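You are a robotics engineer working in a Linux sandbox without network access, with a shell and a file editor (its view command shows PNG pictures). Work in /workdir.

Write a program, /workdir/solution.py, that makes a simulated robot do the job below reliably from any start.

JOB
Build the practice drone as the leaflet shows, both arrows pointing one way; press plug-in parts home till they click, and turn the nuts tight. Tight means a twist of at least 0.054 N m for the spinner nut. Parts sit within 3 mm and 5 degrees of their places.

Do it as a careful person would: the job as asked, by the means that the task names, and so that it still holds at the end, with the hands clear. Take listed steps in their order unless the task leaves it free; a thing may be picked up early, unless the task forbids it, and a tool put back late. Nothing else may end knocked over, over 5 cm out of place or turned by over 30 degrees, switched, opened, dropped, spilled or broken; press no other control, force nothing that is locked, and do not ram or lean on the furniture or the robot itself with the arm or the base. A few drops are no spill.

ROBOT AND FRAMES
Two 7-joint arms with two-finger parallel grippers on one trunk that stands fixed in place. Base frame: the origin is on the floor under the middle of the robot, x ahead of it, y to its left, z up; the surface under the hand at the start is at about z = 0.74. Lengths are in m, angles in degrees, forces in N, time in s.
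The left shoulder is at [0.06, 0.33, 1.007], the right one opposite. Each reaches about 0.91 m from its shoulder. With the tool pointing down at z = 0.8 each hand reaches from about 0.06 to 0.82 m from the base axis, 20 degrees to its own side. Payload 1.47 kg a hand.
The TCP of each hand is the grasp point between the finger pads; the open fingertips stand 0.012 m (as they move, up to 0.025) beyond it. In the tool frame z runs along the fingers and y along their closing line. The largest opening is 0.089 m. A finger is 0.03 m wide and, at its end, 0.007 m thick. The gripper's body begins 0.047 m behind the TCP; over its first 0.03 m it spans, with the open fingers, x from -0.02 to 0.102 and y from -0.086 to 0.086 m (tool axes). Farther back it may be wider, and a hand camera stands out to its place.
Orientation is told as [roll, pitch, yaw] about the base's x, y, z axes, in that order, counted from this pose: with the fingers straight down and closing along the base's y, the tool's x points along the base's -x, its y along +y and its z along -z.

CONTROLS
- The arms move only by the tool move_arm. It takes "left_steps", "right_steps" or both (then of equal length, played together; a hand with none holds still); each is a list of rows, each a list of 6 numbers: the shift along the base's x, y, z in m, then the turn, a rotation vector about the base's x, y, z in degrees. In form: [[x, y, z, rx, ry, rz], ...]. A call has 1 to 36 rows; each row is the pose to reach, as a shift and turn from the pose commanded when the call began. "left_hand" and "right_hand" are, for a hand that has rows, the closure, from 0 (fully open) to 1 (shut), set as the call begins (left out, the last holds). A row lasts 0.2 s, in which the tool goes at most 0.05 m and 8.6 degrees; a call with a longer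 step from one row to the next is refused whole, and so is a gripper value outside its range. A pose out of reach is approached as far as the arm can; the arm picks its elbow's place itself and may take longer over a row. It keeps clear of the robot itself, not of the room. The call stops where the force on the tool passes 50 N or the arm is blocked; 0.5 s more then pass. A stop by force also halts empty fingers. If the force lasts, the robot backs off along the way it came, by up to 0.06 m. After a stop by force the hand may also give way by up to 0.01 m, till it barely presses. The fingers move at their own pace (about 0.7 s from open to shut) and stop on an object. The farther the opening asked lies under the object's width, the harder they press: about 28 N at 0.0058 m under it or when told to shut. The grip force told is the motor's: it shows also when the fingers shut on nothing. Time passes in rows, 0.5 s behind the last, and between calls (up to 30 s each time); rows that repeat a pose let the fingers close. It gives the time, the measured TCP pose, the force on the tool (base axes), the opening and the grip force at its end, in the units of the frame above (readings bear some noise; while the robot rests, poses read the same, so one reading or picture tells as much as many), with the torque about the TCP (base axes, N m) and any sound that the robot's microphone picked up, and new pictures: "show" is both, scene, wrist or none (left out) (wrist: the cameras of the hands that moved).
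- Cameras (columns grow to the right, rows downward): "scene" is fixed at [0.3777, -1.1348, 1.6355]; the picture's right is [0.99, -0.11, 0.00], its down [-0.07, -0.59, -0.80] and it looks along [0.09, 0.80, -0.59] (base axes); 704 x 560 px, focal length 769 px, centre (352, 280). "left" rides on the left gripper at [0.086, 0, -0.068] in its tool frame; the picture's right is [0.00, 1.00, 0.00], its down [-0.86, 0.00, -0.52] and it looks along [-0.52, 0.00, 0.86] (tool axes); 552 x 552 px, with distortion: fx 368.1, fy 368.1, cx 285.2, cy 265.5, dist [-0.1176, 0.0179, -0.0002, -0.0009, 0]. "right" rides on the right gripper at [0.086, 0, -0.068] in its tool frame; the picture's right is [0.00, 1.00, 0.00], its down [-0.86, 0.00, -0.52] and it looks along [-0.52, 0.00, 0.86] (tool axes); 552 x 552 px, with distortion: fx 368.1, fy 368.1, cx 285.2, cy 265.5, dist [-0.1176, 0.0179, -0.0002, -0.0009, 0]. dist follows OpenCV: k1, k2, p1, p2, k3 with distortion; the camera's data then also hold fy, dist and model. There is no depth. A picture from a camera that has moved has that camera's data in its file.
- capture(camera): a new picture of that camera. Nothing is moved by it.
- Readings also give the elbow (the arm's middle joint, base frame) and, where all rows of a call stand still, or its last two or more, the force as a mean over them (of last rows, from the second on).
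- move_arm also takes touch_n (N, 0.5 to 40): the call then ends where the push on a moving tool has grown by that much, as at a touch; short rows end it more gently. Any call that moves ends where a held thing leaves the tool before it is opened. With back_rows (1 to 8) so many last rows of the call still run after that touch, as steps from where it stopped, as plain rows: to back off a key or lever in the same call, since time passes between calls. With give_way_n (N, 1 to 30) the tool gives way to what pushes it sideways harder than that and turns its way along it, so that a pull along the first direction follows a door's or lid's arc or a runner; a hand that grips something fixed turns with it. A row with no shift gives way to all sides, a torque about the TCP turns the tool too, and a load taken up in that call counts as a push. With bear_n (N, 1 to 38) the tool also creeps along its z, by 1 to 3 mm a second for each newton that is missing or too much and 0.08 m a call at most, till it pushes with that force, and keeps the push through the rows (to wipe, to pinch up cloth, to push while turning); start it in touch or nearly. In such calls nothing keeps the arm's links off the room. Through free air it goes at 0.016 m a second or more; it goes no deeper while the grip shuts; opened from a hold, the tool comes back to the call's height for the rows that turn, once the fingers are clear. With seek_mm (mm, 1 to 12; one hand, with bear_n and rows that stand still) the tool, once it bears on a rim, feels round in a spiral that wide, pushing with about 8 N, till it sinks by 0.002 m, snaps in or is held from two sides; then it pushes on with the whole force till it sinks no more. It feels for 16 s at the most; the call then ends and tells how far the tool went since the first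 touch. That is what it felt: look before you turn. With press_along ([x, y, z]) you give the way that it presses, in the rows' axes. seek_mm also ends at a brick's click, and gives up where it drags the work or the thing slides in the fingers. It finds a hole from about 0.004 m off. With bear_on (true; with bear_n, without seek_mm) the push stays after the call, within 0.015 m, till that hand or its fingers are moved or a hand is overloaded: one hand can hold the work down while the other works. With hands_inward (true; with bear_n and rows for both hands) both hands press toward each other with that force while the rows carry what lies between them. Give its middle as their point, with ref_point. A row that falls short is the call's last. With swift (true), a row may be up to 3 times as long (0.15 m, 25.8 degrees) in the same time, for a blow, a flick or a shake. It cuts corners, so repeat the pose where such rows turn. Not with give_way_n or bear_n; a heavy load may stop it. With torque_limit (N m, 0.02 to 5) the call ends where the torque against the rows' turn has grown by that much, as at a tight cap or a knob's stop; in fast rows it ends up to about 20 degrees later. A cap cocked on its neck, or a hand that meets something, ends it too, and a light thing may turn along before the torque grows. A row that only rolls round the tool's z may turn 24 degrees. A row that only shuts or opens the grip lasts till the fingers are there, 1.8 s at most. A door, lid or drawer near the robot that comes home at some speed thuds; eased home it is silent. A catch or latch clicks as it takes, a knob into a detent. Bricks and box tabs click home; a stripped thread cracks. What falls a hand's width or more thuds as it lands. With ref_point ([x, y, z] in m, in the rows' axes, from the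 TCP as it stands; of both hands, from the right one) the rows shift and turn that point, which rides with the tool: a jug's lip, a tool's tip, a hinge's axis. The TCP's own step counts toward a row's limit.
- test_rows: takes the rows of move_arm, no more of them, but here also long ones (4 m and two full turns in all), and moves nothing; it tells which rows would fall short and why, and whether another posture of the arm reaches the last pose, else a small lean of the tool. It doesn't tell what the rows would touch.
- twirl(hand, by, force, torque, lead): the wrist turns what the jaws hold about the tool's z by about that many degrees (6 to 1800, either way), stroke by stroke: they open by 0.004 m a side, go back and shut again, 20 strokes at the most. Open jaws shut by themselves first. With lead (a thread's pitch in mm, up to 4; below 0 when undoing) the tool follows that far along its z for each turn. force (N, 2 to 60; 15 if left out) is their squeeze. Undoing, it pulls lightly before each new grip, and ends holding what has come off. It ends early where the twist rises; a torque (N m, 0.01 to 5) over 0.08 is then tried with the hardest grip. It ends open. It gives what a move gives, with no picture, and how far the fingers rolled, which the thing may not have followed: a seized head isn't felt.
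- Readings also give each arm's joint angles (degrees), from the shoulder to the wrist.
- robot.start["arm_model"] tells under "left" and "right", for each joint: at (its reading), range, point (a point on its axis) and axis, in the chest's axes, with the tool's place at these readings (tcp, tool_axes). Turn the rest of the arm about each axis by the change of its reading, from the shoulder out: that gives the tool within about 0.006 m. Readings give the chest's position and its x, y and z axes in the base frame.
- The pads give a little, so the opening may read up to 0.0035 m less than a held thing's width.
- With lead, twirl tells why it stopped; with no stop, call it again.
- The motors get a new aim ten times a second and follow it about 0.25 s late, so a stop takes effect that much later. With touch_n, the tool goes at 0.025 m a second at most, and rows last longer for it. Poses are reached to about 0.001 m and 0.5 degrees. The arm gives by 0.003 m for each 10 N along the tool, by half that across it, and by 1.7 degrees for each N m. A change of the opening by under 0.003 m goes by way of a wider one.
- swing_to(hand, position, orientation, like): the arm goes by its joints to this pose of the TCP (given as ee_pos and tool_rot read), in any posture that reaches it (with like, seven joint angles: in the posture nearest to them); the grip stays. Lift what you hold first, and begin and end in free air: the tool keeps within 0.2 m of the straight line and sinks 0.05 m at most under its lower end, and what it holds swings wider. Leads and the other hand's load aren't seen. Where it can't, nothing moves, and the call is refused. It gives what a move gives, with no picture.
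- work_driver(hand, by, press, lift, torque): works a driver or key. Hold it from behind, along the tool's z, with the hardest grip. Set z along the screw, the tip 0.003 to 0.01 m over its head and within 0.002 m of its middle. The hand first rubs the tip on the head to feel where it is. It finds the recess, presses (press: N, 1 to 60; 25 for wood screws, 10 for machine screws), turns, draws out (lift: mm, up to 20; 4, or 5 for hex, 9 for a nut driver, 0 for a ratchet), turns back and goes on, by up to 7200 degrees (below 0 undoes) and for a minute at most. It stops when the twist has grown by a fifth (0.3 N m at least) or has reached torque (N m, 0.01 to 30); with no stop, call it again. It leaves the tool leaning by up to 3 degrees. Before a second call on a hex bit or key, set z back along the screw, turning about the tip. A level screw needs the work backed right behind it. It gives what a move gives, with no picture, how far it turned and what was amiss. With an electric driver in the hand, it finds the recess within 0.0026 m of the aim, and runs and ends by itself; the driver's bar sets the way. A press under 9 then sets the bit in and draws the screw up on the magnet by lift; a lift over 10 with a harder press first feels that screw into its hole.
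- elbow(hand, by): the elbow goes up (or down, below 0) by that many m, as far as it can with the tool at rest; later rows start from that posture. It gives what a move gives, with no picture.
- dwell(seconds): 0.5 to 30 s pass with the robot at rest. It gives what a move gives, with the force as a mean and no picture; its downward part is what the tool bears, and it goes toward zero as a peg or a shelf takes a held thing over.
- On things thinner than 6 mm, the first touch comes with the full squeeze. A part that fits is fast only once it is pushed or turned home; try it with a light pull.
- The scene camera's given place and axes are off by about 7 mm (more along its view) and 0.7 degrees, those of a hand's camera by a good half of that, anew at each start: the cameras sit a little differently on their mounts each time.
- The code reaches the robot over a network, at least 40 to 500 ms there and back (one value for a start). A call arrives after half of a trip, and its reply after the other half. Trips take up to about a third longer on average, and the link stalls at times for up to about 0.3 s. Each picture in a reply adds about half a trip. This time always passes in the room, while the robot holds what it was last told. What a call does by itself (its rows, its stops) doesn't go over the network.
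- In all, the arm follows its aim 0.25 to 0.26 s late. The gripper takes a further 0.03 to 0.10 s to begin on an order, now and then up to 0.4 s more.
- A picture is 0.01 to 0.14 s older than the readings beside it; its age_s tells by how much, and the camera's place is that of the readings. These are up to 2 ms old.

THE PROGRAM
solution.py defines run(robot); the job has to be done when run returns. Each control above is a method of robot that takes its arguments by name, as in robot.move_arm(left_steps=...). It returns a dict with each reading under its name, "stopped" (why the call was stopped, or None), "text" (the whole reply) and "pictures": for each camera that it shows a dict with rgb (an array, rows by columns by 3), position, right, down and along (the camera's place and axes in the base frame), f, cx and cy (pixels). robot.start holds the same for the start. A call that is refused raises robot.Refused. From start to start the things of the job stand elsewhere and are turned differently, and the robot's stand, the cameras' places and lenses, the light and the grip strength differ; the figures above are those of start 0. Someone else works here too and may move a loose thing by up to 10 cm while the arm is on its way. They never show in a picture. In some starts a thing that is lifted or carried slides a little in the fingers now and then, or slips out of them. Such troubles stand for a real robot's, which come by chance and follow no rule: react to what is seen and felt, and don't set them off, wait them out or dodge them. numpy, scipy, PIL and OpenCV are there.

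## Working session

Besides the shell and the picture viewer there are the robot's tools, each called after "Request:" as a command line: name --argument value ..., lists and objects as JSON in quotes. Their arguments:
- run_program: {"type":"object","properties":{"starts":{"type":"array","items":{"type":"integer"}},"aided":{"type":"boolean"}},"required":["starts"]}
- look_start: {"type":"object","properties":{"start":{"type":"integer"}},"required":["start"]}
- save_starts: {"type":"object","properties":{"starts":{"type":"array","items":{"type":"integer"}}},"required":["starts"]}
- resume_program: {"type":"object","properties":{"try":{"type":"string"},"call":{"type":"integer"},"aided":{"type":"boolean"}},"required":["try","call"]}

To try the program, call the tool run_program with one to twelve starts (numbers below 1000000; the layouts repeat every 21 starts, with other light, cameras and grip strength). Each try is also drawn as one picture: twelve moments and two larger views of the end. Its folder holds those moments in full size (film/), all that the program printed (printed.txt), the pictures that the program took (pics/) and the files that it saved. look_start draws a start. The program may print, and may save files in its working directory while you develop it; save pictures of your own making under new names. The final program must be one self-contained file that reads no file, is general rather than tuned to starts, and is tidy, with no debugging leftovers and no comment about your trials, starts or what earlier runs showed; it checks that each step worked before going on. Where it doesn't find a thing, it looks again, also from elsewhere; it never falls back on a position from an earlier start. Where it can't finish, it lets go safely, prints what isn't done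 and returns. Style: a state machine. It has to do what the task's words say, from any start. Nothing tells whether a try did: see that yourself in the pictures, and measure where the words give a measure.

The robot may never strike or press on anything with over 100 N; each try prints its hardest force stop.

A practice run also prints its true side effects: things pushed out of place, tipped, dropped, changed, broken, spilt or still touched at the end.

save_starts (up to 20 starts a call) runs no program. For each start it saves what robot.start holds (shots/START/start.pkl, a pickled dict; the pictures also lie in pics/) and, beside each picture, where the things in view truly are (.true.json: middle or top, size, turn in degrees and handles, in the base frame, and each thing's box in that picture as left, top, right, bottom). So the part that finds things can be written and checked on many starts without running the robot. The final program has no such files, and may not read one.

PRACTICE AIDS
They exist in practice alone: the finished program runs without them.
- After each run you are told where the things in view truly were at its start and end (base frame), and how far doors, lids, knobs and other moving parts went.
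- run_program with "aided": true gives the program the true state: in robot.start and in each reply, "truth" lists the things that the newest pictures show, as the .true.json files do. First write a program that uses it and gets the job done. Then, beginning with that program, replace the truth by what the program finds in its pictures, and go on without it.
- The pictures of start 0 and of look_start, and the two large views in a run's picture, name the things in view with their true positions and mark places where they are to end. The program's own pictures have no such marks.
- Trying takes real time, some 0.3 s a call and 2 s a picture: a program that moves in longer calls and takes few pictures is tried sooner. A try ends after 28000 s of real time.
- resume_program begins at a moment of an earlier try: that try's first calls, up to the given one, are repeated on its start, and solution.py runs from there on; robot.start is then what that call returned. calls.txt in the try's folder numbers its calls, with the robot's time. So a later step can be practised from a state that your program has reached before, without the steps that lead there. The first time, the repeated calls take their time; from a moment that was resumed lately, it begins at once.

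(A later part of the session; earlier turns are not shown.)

```bash
cd /workdir && ls && ls dev runs && cat dev/base0.py
```

```text
dev
pics
runs
shots
solution.py
start0
tmp
dev:
base0.py
c1.py
c2.py
e1.py
e2.py
e3.py
e4.py
e5.py
e6.py
mont.py
v0.py

runs:
003_start0
004_start0
005_start0
006_start0
007_start0
008_start0
import numpy as np, cv2, pickle, time
from scipy.spatial.transform import Rotation as Rot
R0=np.diag([-1.,1,-1])
CAM_P=np.array([0.086,0,-0.068])
def rpy(r=0,p=0,y=0): return Rot.from_euler('xyz',[r,p,y],degrees=True).as_matrix()@R0
def rv(v): return Rot.from_rotvec(np.asarray(v,float),degrees=True).as_matrix()
class Bot:
    def __init__(s,robot):
        s.r=robot; s.last=dict(robot.start); s.n=0
    def upd(s,o):
        s.last.update(o); return o
    def pos(s,h): return np.array(s.last[h+'_ee_pos'],float)
    def rot(s,h): return rpy(*s.last[h+'_tool_rot'])
    def goto(s,h,p,R=None,step=0.04,hand=None,hold=0,**kw):
        p0,Ra=s.pos(h),s.rot(h)
        if R is None: R=Ra
        d=np.array(p)-p0; w=Rot.from_matrix(R@Ra.T).as_rotvec(degrees=True)
        n=int(max(1,np.ceil(np.linalg.norm(d)/step),np.ceil(np.linalg.norm(w)/8)))
        n=min(n,36-hold)
        rows=[list(np.r_[d,w]*min(1,(i+1)/n)) for i in range(n+hold)]
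        if hand is not None: kw[h+'_hand']=hand
        o=s.upd(s.r.move_arm(**{h+'_steps':rows},**kw))
        if o['stopped']: print('STOP',o['stopped'])
        return o
    def rel(s,h,d,w=(0,0,0),n=1,hold=0,hand=None,**kw):
        rows=[list(np.r_[d,w]*min(1,(i+1)/n)) for i in range(n+hold)]
        if hand is not None: kw[h+'_hand']=hand
        o=s.upd(s.r.move_arm(**{h+'_steps':rows},**kw))
        return o
    def snap(s,h,name):
        o=s.r.capture(camera=h); pic=o['pictures'][h]
        pickle.dump(dict(pic=pic,read={k:v for k,v in {**s.last,**o}.items() if k!='pictures'}),open(name+'.pkl','wb'))
        cv2.imwrite(name+'.png',pic['rgb'][:,:,::-1])
        return o
    def look(s,h,target,dist,pitch=0,yaw=0):
        R=rpy(0,pitch,yaw); a=R@np.array([-0.5177,0,0.8556])
        p=np.array(target)-a*dist-R@CAM_P
        return s.goto(h,p,R)
class Kin:
    def __init__(s,m,chest):
        s.at=np.array(m['at']);s.pt=np.array(m['point'])+chest;s.ax=np.array(m['axis'],float)
        s.ax/=np.linalg.norm(s.ax,axis=1)[:,None]
        s.tcp=np.array(m['tcp'])+chest; s.R=np.array(m['tool_axes']).T; s.rng=np.array(m['range'])
        s.sg=np.sign(s.ax[0][2])
    def fk(s,q,jac=False):
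        R=np.eye(3);t=np.zeros(3);A=[];P=[]
        for i in range(7):
            a=R@s.ax[i];p=R@s.pt[i]+t;A.append(a);P.append(p)
            Q=rv(a*(q[i]-s.at[i]));R=Q@R;t=Q@(t-p)+p
        e=R@s.tcp+t
        if jac: return e,R@s.R,np.r_[np.cross(A,e-np.array(P)).T,np.array(A).T]
        return e,R@s.R
    def ik(s,p,R):
        az=np.degrees(np.arctan2(p[1]-s.pt[0][1],p[0]-s.pt[0][0]))
        yaw=np.degrees(np.arctan2(-R[0,1],R[1,1]))
        q=np.array([s.sg*az,20,0,100,0,60,s.sg*((az-yaw)%360-180)])
        for it in range(60):
            e,Q,J=s.fk(q,True)
            err=np.r_[p-e,Rot.from_matrix(R@Q.T).as_rotvec()]
            W=np.array([1,1,1,.3,.3,.3]);J=J*W[:,None];err*=W
            if np.linalg.norm(err)<1e-5: break
            J[:,2]=0
            dq=J.T@np.linalg.solve(J@J.T+1e-4*np.eye(6),err)
            q+=np.clip(np.degrees(dq),-15,15)
        return q,np.linalg.norm(err)
def swing(b,h,p,R):
    k=Kin(b.r.start['arm_model'][h],np.array(b.r.start['chest position']))
    q,e=k.ik(np.array(p,float),R)
    q=np.clip(q,k.rng[:,0]+3,k.rng[:,1]-3)
    try:
        o=b.upd(b.r.swing_to(hand=h,position=[float(x) for x in p],orientation=list(Rot.from_matrix(R@R0).as_euler('xyz',degrees=True)),like=list(q)))
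    except b.r.Refused as ex:
        print('REFUSED',ex,np.round(p,3),q.round(1),e); return None
    print('swing t',o['time_s'],'ik',q.round(1),round(e,4),'got',o[h+'_joint angles'],'err mm',((b.pos(h)-p)*1e3).round(1),Rot.from_matrix(b.rot(h)@R.T).as_rotvec(degrees=True).round(1),o['stopped'])
    return o
def slook(b,h,target,dist,pitch,yaw,name):
    R=rpy(0,pitch,yaw); a=R@np.array([-0.5177,0,0.8556])
    p=np.array(target)-a*dist-R@CAM_P
    if swing(b,h,p+[0,0,0.08],R) is None: return
    b.rel(h,[0,0,-0.08],n=3,hold=1)
    o=b.snap(h,name)
    b.rel(h,[0,0,0.08],n=2)
    return o
def shot(b,h,name):
    o=b.rel(h,[0,0,0],n=1,show='wrist')
    pic=o['pictures'][h]
    pickle.dump(dict(pic=pic,hand=h,read={k:v for k,v in o.items() if k!='pictures'}),open(name+'.pkl','wb'))
    cv2.imwrite(name+'.png',pic['rgb'][:,:,::-1]); return o
def vlook(b,h,target,dist,pitch,yaw,name):
    R=rpy(0,pitch,yaw); a=R@np.array([-0.5177,0,0.8556])
    p=np.array(target)-a*dist-R@CAM_P
    if swing(b,h,p,R) is None: return
    return shot(b,h,name)
def tip(w): return 0.012+np.sqrt(.055**2-(.035465-(.0888-w)/2)**2)-.042039
def clo(w): return float(np.clip(1-w/0.0888,0,1))
def extra(o):
    return ' | '.join(l for l in o['text'].split('\n') if not l.startswith(('time_s','left_','right_','chest','left joints','right joints')))
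def log(b,h,o,tag=''):
    print(tag,'t',o['time_s'],(b.pos(h)*1e3).round(1),o[h+'_tool_rot'],'F',o[h+'_contact_force'],'T',o[h+'_torque'],'w',o[h+'_grip_width'],o[h+'_gripper_force'],extra(o))
def true(o,name,near=None):
    c=[t for t in o['truth'] if t['name']==name]
    if near is not None: c.sort(key=lambda t:np.linalg.norm(np.array(t['centre'][:2])-near[:2]))
    return c[0] if c else None
FY=179.48;FP=np.array([.55085,.03131,.74])
def fp(x,y,z): return FP+rv([0,0,FY])@np.array([x,y,z])*1e-3
def pick(b,h,name,xy,dyaw,w,th,tag,views=True,yaw=None):
    swing(b,h,[xy[0],xy[1],0.90],rpy(0,0,-90))
    o=shot(b,h,tag+'_a');t=true(o,name,np.array(xy));c=np.array(t['centre']);print(t)
    if views:
        for k,(pi,ya,d) in enumerate([(31,180,.16),(0,90,.16),(-20,180,.17)]):
            o=vlook(b,h,c+[0,0,.01],d,pi,ya,f'{tag}_v{k}') or o
    t=true(o,name,c);c=np.array(t['centre']);print(t)
    y=t['yaw']+dyaw if yaw is None else yaw
    z=t['foot_top_z'][0]+th+tip(w)
    swing(b,h,[c[0],c[1],z+.08],rpy(0,0,y))
    b.goto(h,[c[0],c[1],z+.04],rpy(0,0,y),hand=clo(w+.02),hold=3)
    o=shot(b,h,tag+'_b');t=true(o,name,c);c=np.array(t['centre']);print(t)
    y=t['yaw']+dyaw if yaw is None else yaw
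    b.goto(h,[c[0],c[1],z+.04],rpy(0,0,y),hold=1)
    log(b,h,b.goto(h,[c[0],c[1],z],rpy(0,0,y),step=.01,hold=1),'down %.4f'%z)
    log(b,h,b.goto(h,[c[0],c[1],z],rpy(0,0,y),hold=1),'fix')
    log(b,h,b.rel(h,[0,0,0],hand=1,hold=1),'shut')
    shot(b,h,tag+'_c')
    log(b,h,b.rel(h,[0,0,.12],n=6),'lift')
    o=shot(b,h,tag+'_d');print(true(o,name,c))
def put(b,h,name,goal,yaw,w,th,tag,above=.014,fmax=25,release=True):
    g=goal+[0,0,th+tip(w)];R=rpy(0,0,yaw)
    swing(b,h,g+[0,0,.08],R)
    o=shot(b,h,tag+'_e');print(true(o,name,g))
    log(b,h,b.goto(h,g+[0,0,above],R,step=.02,hold=1),'over %s'%(g*1e3).round(1))
    log(b,h,b.goto(h,g+[0,0,above],R,hold=1),'fix')
    shot(b,h,tag+'_f')
    for i in range(30):
        o=b.rel(h,[0,0,-.001],hold=3);log(b,h,o,'  step')
        if abs(o[h+'_contact_force'][2])>fmax or o['stopped']: break
    print([k for k in o if not k.startswith(('left','right'))])
    log(b,h,b.rel(h,[0,0,abs(o[h+'_contact_force'][2])*.00028],hold=3),'ease')
    shot(b,h,tag+'_g')
    if release: letgo(b,h,name,w,tag)
def letgo(b,h,name,w,tag):
    log(b,h,b.rel(h,[0,0,0],hand=clo(w+.012),hold=1),'open')
    b.rel(h,[0,0,.08],n=4)
    o=shot(b,h,tag+'_h');print(true(o,name,b.pos(h)),true(o,'practice drone frame'))
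CMD={}
def sw(b,h,p,R):
    o=swing(b,h,np.array(p,float),R);CMD[h]=np.array(p,float);return o
def to(b,h,p,step=.02,slow=.003,**kw):
    d=np.array(p)-CMD[h];L=np.linalg.norm(d);s=[0];v=slow
    while s[-1]<L: s.append(s[-1]+v); v=min(step,v*1.3) if len(s)>3 else v
    f=[1-x/s[-1] for x in s[-2::-1]]
    o=b.upd(b.r.move_arm(**{h+'_steps':[list(d*x)+[0,0,0] for x in f]},**kw));CMD[h]=np.array(p,float);return o
def pick2(b,h,name,xy,dyaw,w,th,tag,views=(),yaw=None,gap=.016):
    sw(b,h,[xy[0],xy[1],0.92],rpy(0,0,-90))
    o=shot(b,h,tag+'_a');t=true(o,name,np.array(xy));c=np.array(t['centre'])
    for k,(pi,ya,d) in enumerate(views): vlook(b,h,c+[0,0,.01],d,pi,ya,f'{tag}_v{k}')
    for i in range(2):
        y=t['yaw']+dyaw if yaw is None else yaw
        z=t['foot_top_z'][0]+th+tip(w)
        sw(b,h,[c[0],c[1],z+.05],rpy(0,0,y));b.rel(h,[0,0,0],hand=clo(w+gap))
        o=shot(b,h,tag+'_b');t=true(o,name,c);c2=np.array(t['centre']);print(t)
        if np.linalg.norm(c2-c)<.001: break
        c=c2
    log(b,h,to(b,h,[c[0],c[1],z]),'down %.4f'%z)
    log(b,h,b.rel(h,[0,0,0],hand=1,hold=1),'shut')
    shot(b,h,tag+'_c')
    log(b,h,to(b,h,[c[0],c[1],z+.012]),'lift')
    log(b,h,to(b,h,[c[0],c[1],z+.12]),'lift')
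    o=shot(b,h,tag+'_d');print(true(o,name,c))
def over(b,h,name,goal,yaw,w,th,tag,above):
    g=goal+[0,0,th+tip(w)];R=rpy(0,0,yaw)
    sw(b,h,g+[0,0,.07],R)
    o=shot(b,h,tag+'_e');print(true(o,name,g))
    log(b,h,to(b,h,g+[0,0,above]),'over %s'%(g*1e3).round(1))
    shot(b,h,tag+'_f')
    return g
```

```bash
cd /workdir && cat dev/e6.py && cat dev/v0.py dev/c1.py dev/c2.py dev/mont.py && tail -40 runs/008_start0/printed.txt
```

```text
def run(robot):
    b=Bot(robot); t=time.time()
    swing(b,'right',[0.4,-0.5,1.0],rpy(0,0,-90))
    h='left'
    pick2(b,h,'blue motor',[.602,.26],-120,.028,.011,'blue');g=over(b,h,'blue motor',fp(106,-106,31),FY,.028,.011,'blue',.012)
    log(b,h,to(b,h,g-[0,0,.002],step=.001,slow=.001,touch_n=4),'touch')
    log(b,h,b.rel(h,[0,0,0],n=8,bear_n=10),'bear')
    letgo(b,h,'blue motor',.028,'blue')
    pick2(b,h,'green motor',[.46,.542],-120,.028,.011,'green');g=over(b,h,'green motor',fp(108.5,106,31),FY,.028,.011,'green',.012)
    log(b,h,to(b,h,g-[0,0,.002],step=.001,slow=.001,touch_n=4),'touch')
    log(b,h,b.rel(h,[0,0,0],n=2,bear_n=14,seek_mm=4),'seek')
    letgo(b,h,'green motor',.028,'green')
    for name,xy,s,tag in (('orange propeller',[.653,.343],(106,106),'op'),('black propeller',[.626,.447],(106,-106),'bp')):
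        pick2(b,h,name,xy,180,.0145,.0015,tag,views=[(31,180,.16),(0,90,.16),(-20,180,.17)],gap=.012)
        g=over(b,h,name,fp(*s,59),FY,.0145,.0015,tag,.022)
        for i in range(14):
            o=b.rel(h,[0,0,-.002],n=2,hold=2);log(b,h,o,'  step')
            if abs(o[h+'_contact_force'][2])>6: break
        letgo(b,h,name,.0145,tag)
    swing(b,'left',[0.4,0.5,1.0],rpy(0,0,-90))
    h='right'
    pick2(b,h,'spinner nut',[.392,-.101],0,.016,.002,'n1',yaw=-135,gap=.012);g=over(b,h,'spinner nut',fp(106,106,68),180,.016,.002,'n1',.013)
    for i in range(14):
        o=b.rel(h,[0,0,-.001],n=1,hold=2);log(b,h,o,'  step')
        if abs(o[h+'_contact_force'][2])>4: break
    o=shot(b,h,'n1_g');print(true(o,'spinner nut',g))
    print(time.time()-t)
import pickle,glob,numpy as np,cv2,sys
from scipy.spatial.transform import Rotation as Rot
from scipy.optimize import least_squares
sys.path.insert(0,'/workdir/dev')
from mont import mont
from c1 import table
np.set_printoptions(suppress=True,linewidth=220)
R0=np.diag([-1.,1,-1])
def rpy(r=0,p=0,y=0): return Rot.from_euler('xyz',[r,p,y],degrees=True).as_matrix()@R0
def T(R=np.eye(3),p=(0,0,0)):
    M=np.eye(4);M[:3,:3]=R;M[:3,3]=p;return M
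def T6(x): return T(Rot.from_rotvec(x[3:6],degrees=True).as_matrix(),np.array(x[:3])*1e-3)
def ap(M,X): return np.asarray(X)@M[:3,:3].T+M[:3,3]
MOUNT=T(Rot.from_euler('xyz',[-31.15,0,90],degrees=True).as_matrix(),[0.0865,0,-0.068])
class V:
    def __init__(s,f):
        d=pickle.load(open(f,'rb'));p=s.p=d['pic'];r=s.r=d['read'];s.name=f
        s.h=d.get('hand') or ('left' if np.linalg.norm(p['position']-r['left_ee_pos'])<0.13 else 'right')
        s.ee=T(rpy(*r[s.h+'_tool_rot']),r[s.h+'_ee_pos'])
        s.tool=T(Rot.from_matrix(np.c_[p['right'],p['down'],p['along']]).as_matrix(),p['position'])@np.linalg.inv(MOUNT)
        s.img=(p['rgb']*(np.array([78,106,126])/table(p['rgb'])[0])).astype(np.float32)
        s.x=np.zeros(10)
    def cam(s,x=None):
        x=s.x if x is None else x
        return s.tool@MOUNT@T6(x)
    def proj(s,X,x=None):
        x=s.x if x is None else x
        c=ap(np.linalg.inv(s.cam(x)),X);p=s.p
        a,b=c[...,0]/c[...,2],c[...,1]/c[...,2];r=a*a+b*b;k1,k2,p1,p2,_=p['dist'];k1=k1+x[9]/100
        k=1+k1*r+k2*r*r;f=p['f']*(1+x[6]/100)
        return np.stack([(a*k+2*p1*a*b+p2*(r+2*a*a))*f+p['cx']+x[7],(b*k+p1*(r+2*b*b)+2*p2*a*b)*f+p['cy']+x[8]],-1)
    def ortho(s,M,w,h,res):
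        u,v=np.meshgrid(np.arange(-w,w,res),np.arange(h,-h,-res))
        uv=s.proj(ap(M,np.stack([u,v,0*u],-1)*1e-3)).astype(np.float32)
        return np.clip(cv2.remap(s.img,uv[...,0],uv[...,1],cv2.INTER_CUBIC),0,255).astype(np.uint8)[:,:,::-1].copy()
def grid(im,w,h,res,step=10):
    o=im.copy()
    for x in range(-int(w//step)*step,int(w)+1,step):
        c=int(round((x+w)/res));cv2.line(o,(c,0),(c,im.shape[0]),(255,255,255) if x else (0,0,255),1)
    for y in range(-int(h//step)*step,int(h)+1,step):
        c=int(round((h-y)/res));cv2.line(o,(0,c),(im.shape[1],c),(255,255,255) if y else (0,0,255),1)
    o=cv2.addWeighted(o,.3,im,.7,0)
    for x in range(-int(w//step)*step,int(w)+1,step): cv2.putText(o,str(x),(int((x+w)/res),12),0,.35,(0,255,255))
    for y in range(-int(h//step)*step,int(h)+1,step): cv2.putText(o,str(y),(0,int((h-y)/res)),0,.35,(0,255,255))
    return o
import pickle,glob,json,numpy as np,cv2
np.set_printoptions(suppress=True,linewidth=220)
def table(rgb):
    f=rgb[::3,::3].reshape(-1,3).astype(float)+1
    a=np.log(f[:,2]/f[:,0]);b=np.log(f[:,1]/f[:,0])
    m=(a>0.25)&(a<0.95)&(b/np.maximum(a,.01)>0.45)&(b/np.maximum(a,.01)<0.85)&(f[:,2]>50)
    return np.median(f[m],0),m.mean()
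def proj(p,X):
    d=np.array(X)-p['position'];c=np.array([d@p['right'],d@p['down'],d@p['along']]);x=c[:2]/c[2];r=x@x
    return x*(1+p['dist'][0]*r+p['dist'][1]*r*r)*p['f']+[p['cx'],p['cy']]
if __name__=='__main__':
  for f in sorted(glob.glob('runs/005_start0/[lr]*.pkl'))[::3]:
    print(f[-11:],table(pickle.load(open(f,'rb'))['pic']['rgb']))
  for k in range(21):
    s=pickle.load(open(f'shots/{k}/start.pkl','rb'))
    for h in ('left','right'):
        p=s['pictures'][h];t,_=table(p['rgb']);out=[]
        g=p['rgb'].astype(np.float32);nz=(g-cv2.GaussianBlur(g,(0,0),2))
        for x in json.load(open(f'shots/{k}/pics/000_{h}.true.json'))['things']:
            n=x['name'];c=np.array(x['centre']);y=np.radians(x['yaw']);ex=np.array([np.cos(y),np.sin(y),0]);ey=np.array([-ex[1],ex[0],0])
            if 'motor' in n: X=c+[0,0,-.003]
            elif 'contr' in n: X=c+ex*.013-ey*.012+[0,0,.008]
            elif 'batt' in n: X=c+ey*.029+[0,0,.012]
            elif 'orange' in n: X=c+ex*.04
            else: continue
            u,v=proj(p,X).round().astype(int)
            if 5<u<547 and 5<v<330 and n[:3] not in [o[:3] for o in out if o[0]=='o']: out.append(n.replace('flight ','')[:3]+str(np.median(p['rgb'][v-1:v+2,u-1:u+2].reshape(-1,3),0).astype(int)))
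        print(k,h[0],t.astype(int),np.median(abs(nz)).round(1),' '.join(out))
from v0 import *
vs=[V(f) for f in sorted(glob.glob('runs/005_start0/[lr]*[0-9].pkl'))]
HS={'red':(2,10,.5),'green':(135,25,.4),'blue':(222,12,.55),'yellow':(47,10,.6),'orange':(20,8,.6)}
def pts(g): return {'red':[-g[0],g[0],g[1]],'green':[g[0],g[0],g[1]],'blue':[g[0],-g[0],g[1]],'yellow':[-g[0],-g[0],g[1]],'orange':[0,g[2],g[3]]}
F0=T(Rot.from_euler('z',179,degrees=True).as_matrix(),[.551,.032,.74])
g0=[106,36,95,20]
obs=[]
for v in vs:
    hsv=cv2.cvtColor(cv2.GaussianBlur(v.img,(0,0),.8)/255,cv2.COLOR_RGB2HSV)
    for n,X in pts(g0).items():
        h,dh,s=HS[n];m=((abs((hsv[...,0]-h+180)%360-180)<dh)&(hsv[...,1]>s)&(hsv[...,2]>.15)).astype(np.uint8)
        uv=v.proj(ap(F0,np.array(X)*1e-3))
        for c in cv2.findContours(m,cv2.RETR_EXTERNAL,cv2.CHAIN_APPROX_NONE)[0]:
            M=cv2.moments(c)
            if M['m00']<100: continue
            q=np.array([M['m10'],M['m01']])/M['m00']
            if np.linalg.norm(q-uv)<25 and 40<q[0]<510 and 40<q[1]<500 and (q[1]<300 or 170<q[0]<390): obs.append((v,n,q))
def res(x):
    F=F0@T6([x[0],x[1],0,0,0,x[2]]);P=pts(x[3:7]);c={'left':np.r_[x[7:13],0,0,0,0],'right':np.r_[x[13:19],0,0,0,0]}
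    return np.concatenate([v.proj(ap(F,np.array(P[n])*1e-3),c[v.h])-q for v,n,q in obs])
r=least_squares(res,np.r_[0,0,0,g0,np.zeros(12)],loss='soft_l1');x=r.x
print(len(obs),x.round(2),np.median(abs(r.fun)))
F=F0@T6([x[0],x[1],0,0,0,x[2]]);cal={'left':np.r_[x[7:13],0,0,0,0],'right':np.r_[x[13:19],0,0,0,0]}
pickle.dump((F,cal),open('tmp/cal0.pkl','wb'))
ims=[]
for f,z in (('fr1',27),('fr2',27),('fr0',20)):
    v=V(f'runs/004_start0/{f}.pkl');v.x=cal[v.h]
    ims.append(grid(v.ortho(F@T(p=[0,0,z*1e-3]),45,125,.18),45,125,.18))
mont(ims,3,'tmp/a.png')
import sys,cv2,numpy as np
def mont(ims,cols,out,scale=1):
    ims=[cv2.imread(i) if isinstance(i,str) else i for i in ims]
    if scale!=1: ims=[cv2.resize(i,None,fx=scale,fy=scale,interpolation=cv2.INTER_AREA if scale<1 else cv2.INTER_CUBIC) for i in ims]
    h=max(i.shape[0] for i in ims);w=max(i.shape[1] for i in ims)
    rows=(len(ims)+cols-1)//cols
    M=np.zeros((rows*h,cols*w,3),np.uint8)
    for k,i in enumerate(ims):
        if i.ndim==2: i=cv2.cvtColor(i,cv2.COLOR_GRAY2BGR)
        M[k//cols*h:k//cols*h+i.shape[0],k%cols*w:k%cols*w+i.shape[1]]=i
    cv2.imwrite(out,M)
if __name__=='__main__':
    mont(sys.argv[4:],int(sys.argv[2]),sys.argv[1],float(sys.argv[3]))
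{'name': 'black propeller', 'centre': [0.625, 0.448, 0.881], 'size': [0.17, 0.018, 0.009], 'yaw': 14.0, 'tilt': 0, 'foot_top_z': [0.876, 0.885]}
swing t 139.3 ik [ 26.4  -2.1   0.  131.8   0.   50.2  25.9] 0.0 got [23.3, -2.0, 2.9, 131.8, 0.3, 50.1, 25.6] err mm [ 0.8  1.  -0.2] [-0.1  0.   0. ] None
{'name': 'black propeller', 'centre': [0.445, 0.138, 0.873], 'size': [0.17, 0.018, 0.009], 'yaw': -1.0, 'tilt': 0, 'foot_top_z': [0.869, 0.878]}
over [445.8 138.3 825.4] t 143.3 [445.6 139.1 847.5] [0.1, 0.1, 179.5] F [0.1, 0.0, 0.0] T [-0.05, 0.0, -0.02] w 0.016 27.7 
  step t 145.5 [445.6 137.9 845.7] [0.1, 0.1, 179.5] F [0.0, -0.5, 0.4] T [0.01, -0.03, -0.01] w 0.016 28.0 
  step t 146.9 [445.6 138.  843.5] [0.1, 0.1, 179.5] F [-0.1, -0.3, -0.4] T [0.04, 0.02, -0.01] w 0.016 27.8 
  step t 148.3 [444.9 138.1 841.4] [0.1, 0.1, 179.5] F [1.0, 0.4, -1.0] T [-0.01, -0.01, 0.03] w 0.016 28.1 
  step t 149.7 [445.7 138.7 840. ] [0.1, 0.1, 179.5] F [0.5, 0.2, -1.0] T [0.0, 0.01, 0.01] w 0.016 27.6 
  step t 151.1 [445.5 138.5 837.1] [0.1, 0.0, 179.5] F [-1.1, 0.0, -0.9] T [0.01, 0.01, 0.01] w 0.016 28.1 
  step t 152.5 [446.3 138.3 834.6] [0.1, 0.1, 179.5] F [-0.6, 0.5, -0.3] T [0.01, 0.01, 0.03] w 0.016 28.1 
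  step t 153.9 [446.1 139.3 833.4] [0.1, 0.0, 179.5] F [0.4, 0.0, 0.1] T [-0.03, 0.01, 0.04] w 0.016 27.7 
  step t 155.3 [446.1 138.6 831.4] [0.1, 0.0, 179.5] F [0.2, 0.0, -0.6] T [-0.03, 0.0, 0.02] w 0.016 27.7 
  step t 156.7 [445.9 138.2 829.7] [0.1, 0.1, 179.5] F [-1.4, -0.3, 0.7] T [0.01, 0.05, 0.01] w 0.016 27.7 
  step t 158.1 [446.  138.4 827.8] [0.1, 0.1, 179.5] F [0.4, 0.7, 0.4] T [-0.01, -0.01, -0.02] w 0.016 28.0 
  step t 159.5 [445.9 138.2 826.8] [0.1, 0.1, 179.5] F [-0.7, 0.5, 3.7] T [0.04, 0.04, 0.01] w 0.016 28.1 heard: snap
  step t 160.9 [445.9 138.2 826.8] [0.1, 0.2, 179.5] F [-0.8, 1.6, 5.7] T [0.01, 0.07, 0.02] w 0.016 27.9 
  step t 162.3 [445.9 138.1 826.8] [0.1, 0.2, 179.5] F [-2.6, 2.3, 10.4] T [0.05, 0.12, 0.0] w 0.016 27.9 
open t 163.9 [446.1 138.1 826.8] [0.1, 0.0, 179.5] F [0.4, -0.4, -0.9] T [0.0, -0.02, 0.02] w 0.0258 0.0 
{'name': 'black propeller', 'centre': [0.446, 0.138, 0.805], 'size': [0.17, 0.018, 0.009], 'yaw': -1.0, 'tilt': 0, 'foot_top_z': [0.8, 0.809]} {'name': 'practice drone frame', 'centre': [0.55, 0.031, 0.761], 'size': [0.248, 0.243, 0.042], 'yaw': 179.0, 'tilt': 0, 'foot_top_z': [0.74, 0.782]}
swing t 168.2 ik [-26.6 -18.4   0.  130.2  -0.   68.3  63.4] 0.0 got [-26.0, -18.4, -0.5, 130.1, -0.3, 68.3, 63.6] err mm [-0.1  0.4  0.6] [ 0.1  0.  -0. ] None
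swing t 170.4 ik [ 34.6  -9.3   0.  135.2   0.   54.1 -55.4] 0.0 got [33.7, -9.2, 1.0, 135.1, -0.1, 54.2, -55.3] err mm [-0.1  0.4 -0.1] [-0.2 -0.   0.1] None
swing t 172.9 ik [ 34.6   2.5   0.  142.    0.   35.5 -10.4] 0.0 got [31.6, 2.6, 3.1, 141.7, -0.3, 35.9, -10.3] err mm [0.1 0.2 0.1] [-0.1  0.1  0.1] None
{'name': 'spinner nut', 'centre': [0.392, -0.101, 0.751], 'size': [0.016, 0.016, 0.022], 'yaw': 153.0, 'tilt': 0, 'foot_top_z': [0.74, 0.762]}
down 0.7670 t 177.6 [ 391.8 -100.9  766.5] [0.0, -0.2, -134.8] F [0.6, -0.2, 0.6] T [0.02, 0.02, 0.0] w 0.0273 0.1 
shut t 178.7 [ 391.7 -100.9  766.6] [0.0, -0.2, -134.8] F [-0.2, -0.5, -0.1] T [-0.05, -0.03, -0.03] w 0.0159 27.7 
lift t 181.0 [ 391.7 -101.1  779.3] [0.0, -0.2, -134.8] F [-0.5, -0.2, 0.0] T [0.05, -0.01, -0.01] w 0.0159 28.0 
lift t 184.0 [ 391.9 -100.9  886.7] [0.0, -0.3, -134.8] F [0.4, -1.1, -1.2] T [-0.03, 0.01, 0.02] w 0.0159 27.9 
{'name': 'spinner nut', 'centre': [0.392, -0.101, 0.872], 'size': [0.016, 0.016, 0.022], 'yaw': 153.0, 'tilt': 0, 'foot_top_z': [0.86, 0.883]}
swing t 186.5 ik [ 33.7   2.6   0.  124.6  -0.   52.8  33.7] 0.0 got [29.1, 2.8, 4.8, 124.5, -0.6, 52.7, 34.2] err mm [ 0.3  0.5 -0.4] [-0.2 -0.2  0.1] None
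{'name': 'spinner nut', 'centre': [0.444, -0.074, 0.89], 'size': [0.016, 0.016, 0.022], 'yaw': 107.0, 'tilt': 0, 'foot_top_z': [0.878, 0.901]}
over [443.9 -73.7 835. ] t 189.7 [443.7 -74.4 848.3] [0.2, 0.0, -179.9] F [-0.1, -0.2, 0.6] T [-0.02, 0.03, 0.02] w 0.0159 27.8 
  step t 191.8 [444.1 -74.2 847.7] [0.1, 0.0, -179.9] F [-0.3, -0.7, 0.8] T [0.02, 0.03, -0.03] w 0.0159 27.8 
  step t 193.0 [444.1 -73.8 847.1] [0.1, 0.0, -179.9] F [-0.9, 0.0, 1.9] T [0.03, 0.04, -0.04] w 0.0159 27.6 
  step t 194.2 [444.1 -73.7 846.6] [0.1, 0.0, -179.9] F [0.0, 0.7, 1.6] T [0.03, 0.01, -0.01] w 0.0159 28.4 
  step t 195.4 [444.4 -73.2 846. ] [0.0, 0.1, -179.9] F [0.6, 0.8, 3.1] T [0.04, 0.01, 0.01] w 0.0159 28.1 
  step t 196.6 [444.4 -73.2 845.2] [0.0, 0.1, -179.8] F [0.0, 1.0, 3.9] T [0.06, 0.03, -0.01] w 0.0159 28.2 
  step t 197.8 [444.  -72.5 844.6] [-0.1, 0.2, -179.8] F [-0.1, 1.3, 3.7] T [0.08, 0.03, -0.01] w 0.0159 27.6 
  step t 198.9 [444.5 -72.3 844. ] [-0.1, 0.2, -179.8] F [0.2, -0.2, 5.0] T [0.05, 0.05, 0.02] w 0.0159 27.7 
{'name': 'spinner nut', 'centre': [0.444, -0.072, 0.829], 'size': [0.016, 0.016, 0.022], 'yaw': 108.0, 'tilt': 0, 'foot_top_z': [0.817, 0.84]}
200.6201286315918
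```

```bash
cd /workdir && python dev/mont.py tmp/a.png 3 1 runs/008_start0/n1_e.png runs/008_start0/n1_f.png runs/008_start0/n1_g.png runs/008_start0/op_f.png runs/008_start0/op_h.png runs/008_start0/bp_h.png && tail -30 runs/008_start0/calls.txt | cut -c1-200; ls runs/008_start0 | head -80
```

```text
101 159.5 s move_arm
102 160.9 s move_arm
103 162.3 s move_arm
104 163.9 s move_arm
105 165.5 s move_arm
106 166.3 s move_arm
107 168.2 s swing_to
108 170.4 s swing_to
109 171.2 s move_arm
110 172.9 s swing_to
111 174.3 s move_arm
112 175.1 s move_arm
113 177.6 s move_arm
114 178.7 s move_arm
115 179.5 s move_arm
116 181.0 s move_arm
117 184.0 s move_arm
118 184.8 s move_arm
119 186.5 s swing_to
120 187.3 s move_arm
121 189.7 s move_arm
122 190.5 s move_arm
123 191.8 s move_arm
124 193.0 s move_arm
125 194.2 s move_arm
126 195.4 s move_arm
127 196.6 s move_arm
128 197.8 s move_arm
129 198.9 s move_arm
130 199.8 s move_arm
blue_a.pkl
blue_a.png
blue_b.pkl
blue_b.png
blue_c.pkl
blue_c.png
blue_d.pkl
blue_d.png
blue_e.pkl
blue_e.png
blue_f.pkl
blue_f.png
blue_h.pkl
blue_h.png
bp_a.pkl
bp_a.png
bp_b.pkl
bp_b.png
bp_c.pkl
bp_c.png
bp_d.pkl
bp_d.png
bp_e.pkl
bp_e.png
bp_f.pkl
bp_f.png
bp_h.pkl
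bp_h.png
bp_v0.pkl
bp_v0.png
bp_v1.pkl
bp_v1.png
bp_v2.pkl
bp_v2.png
calls.txt
film
film.png
green_a.pkl
green_a.png
green_b.pkl
green_b.png
green_c.pkl
green_c.png
green_d.pkl
green_d.png
green_e.pkl
green_e.png
green_f.pkl
green_f.png
green_h.pkl
green_h.png
n1_a.pkl
n1_a.png
n1_b.pkl
n1_b.png
n1_c.pkl
n1_c.png
n1_d.pkl
n1_d.png
n1_e.pkl
n1_e.png
n1_f.pkl
n1_f.png
n1_g.pkl
n1_g.png
op_a.pkl
op_a.png
op_b.pkl
op_b.png
op_c.pkl
op_c.png
op_d.pkl
op_d.png
op_e.pkl
op_e.png
op_f.pkl
op_f.png
op_h.pkl
op_h.png
op_v0.pkl
```

View /workdir/tmp/a.png

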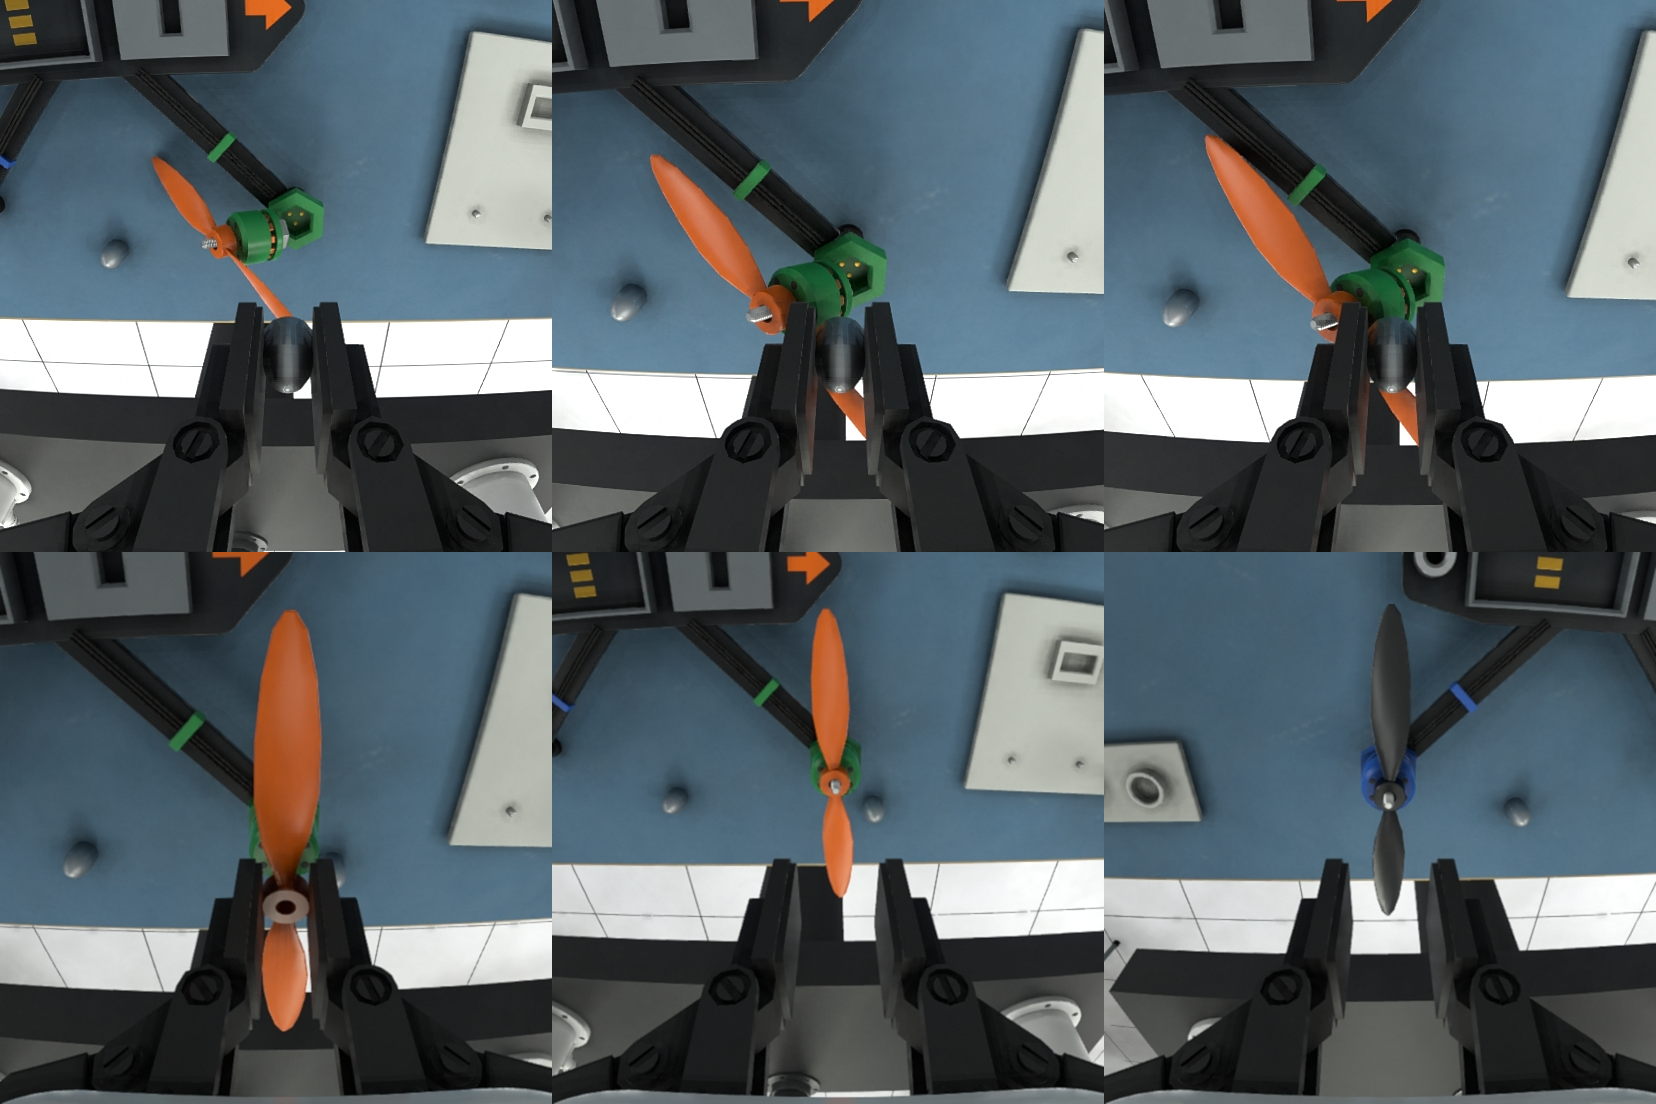

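View /workdir/runs/008_start0/film.png

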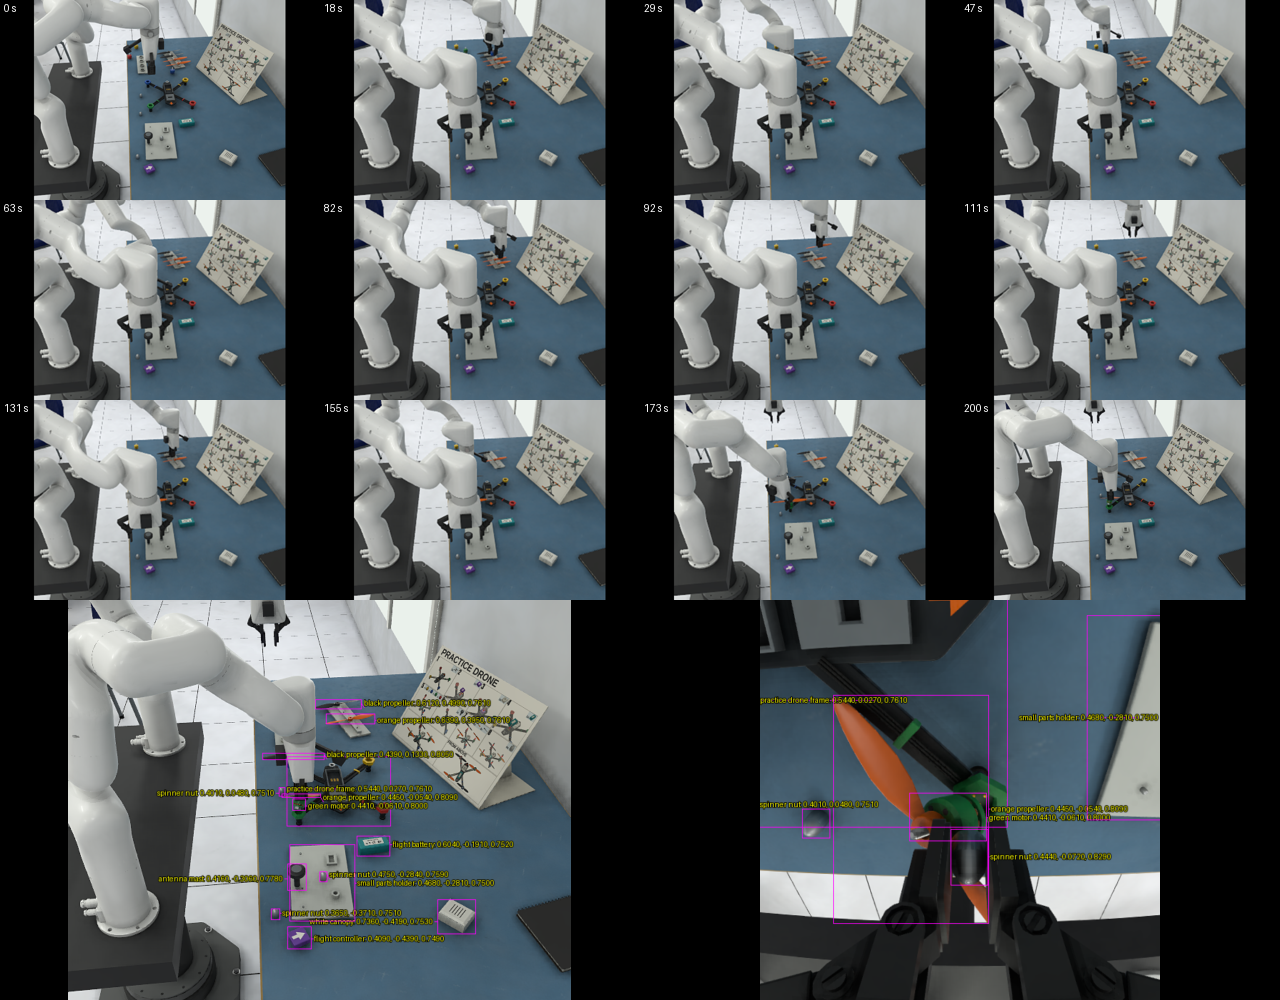

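```bash
cd /workdir && python dev/mont.py tmp/a.png 4 0.8 runs/008_start0/n1_a.png runs/008_start0/n1_b.png runs/008_start0/n1_c.png runs/008_start0/n1_d.png
```

```text
(no output)
```

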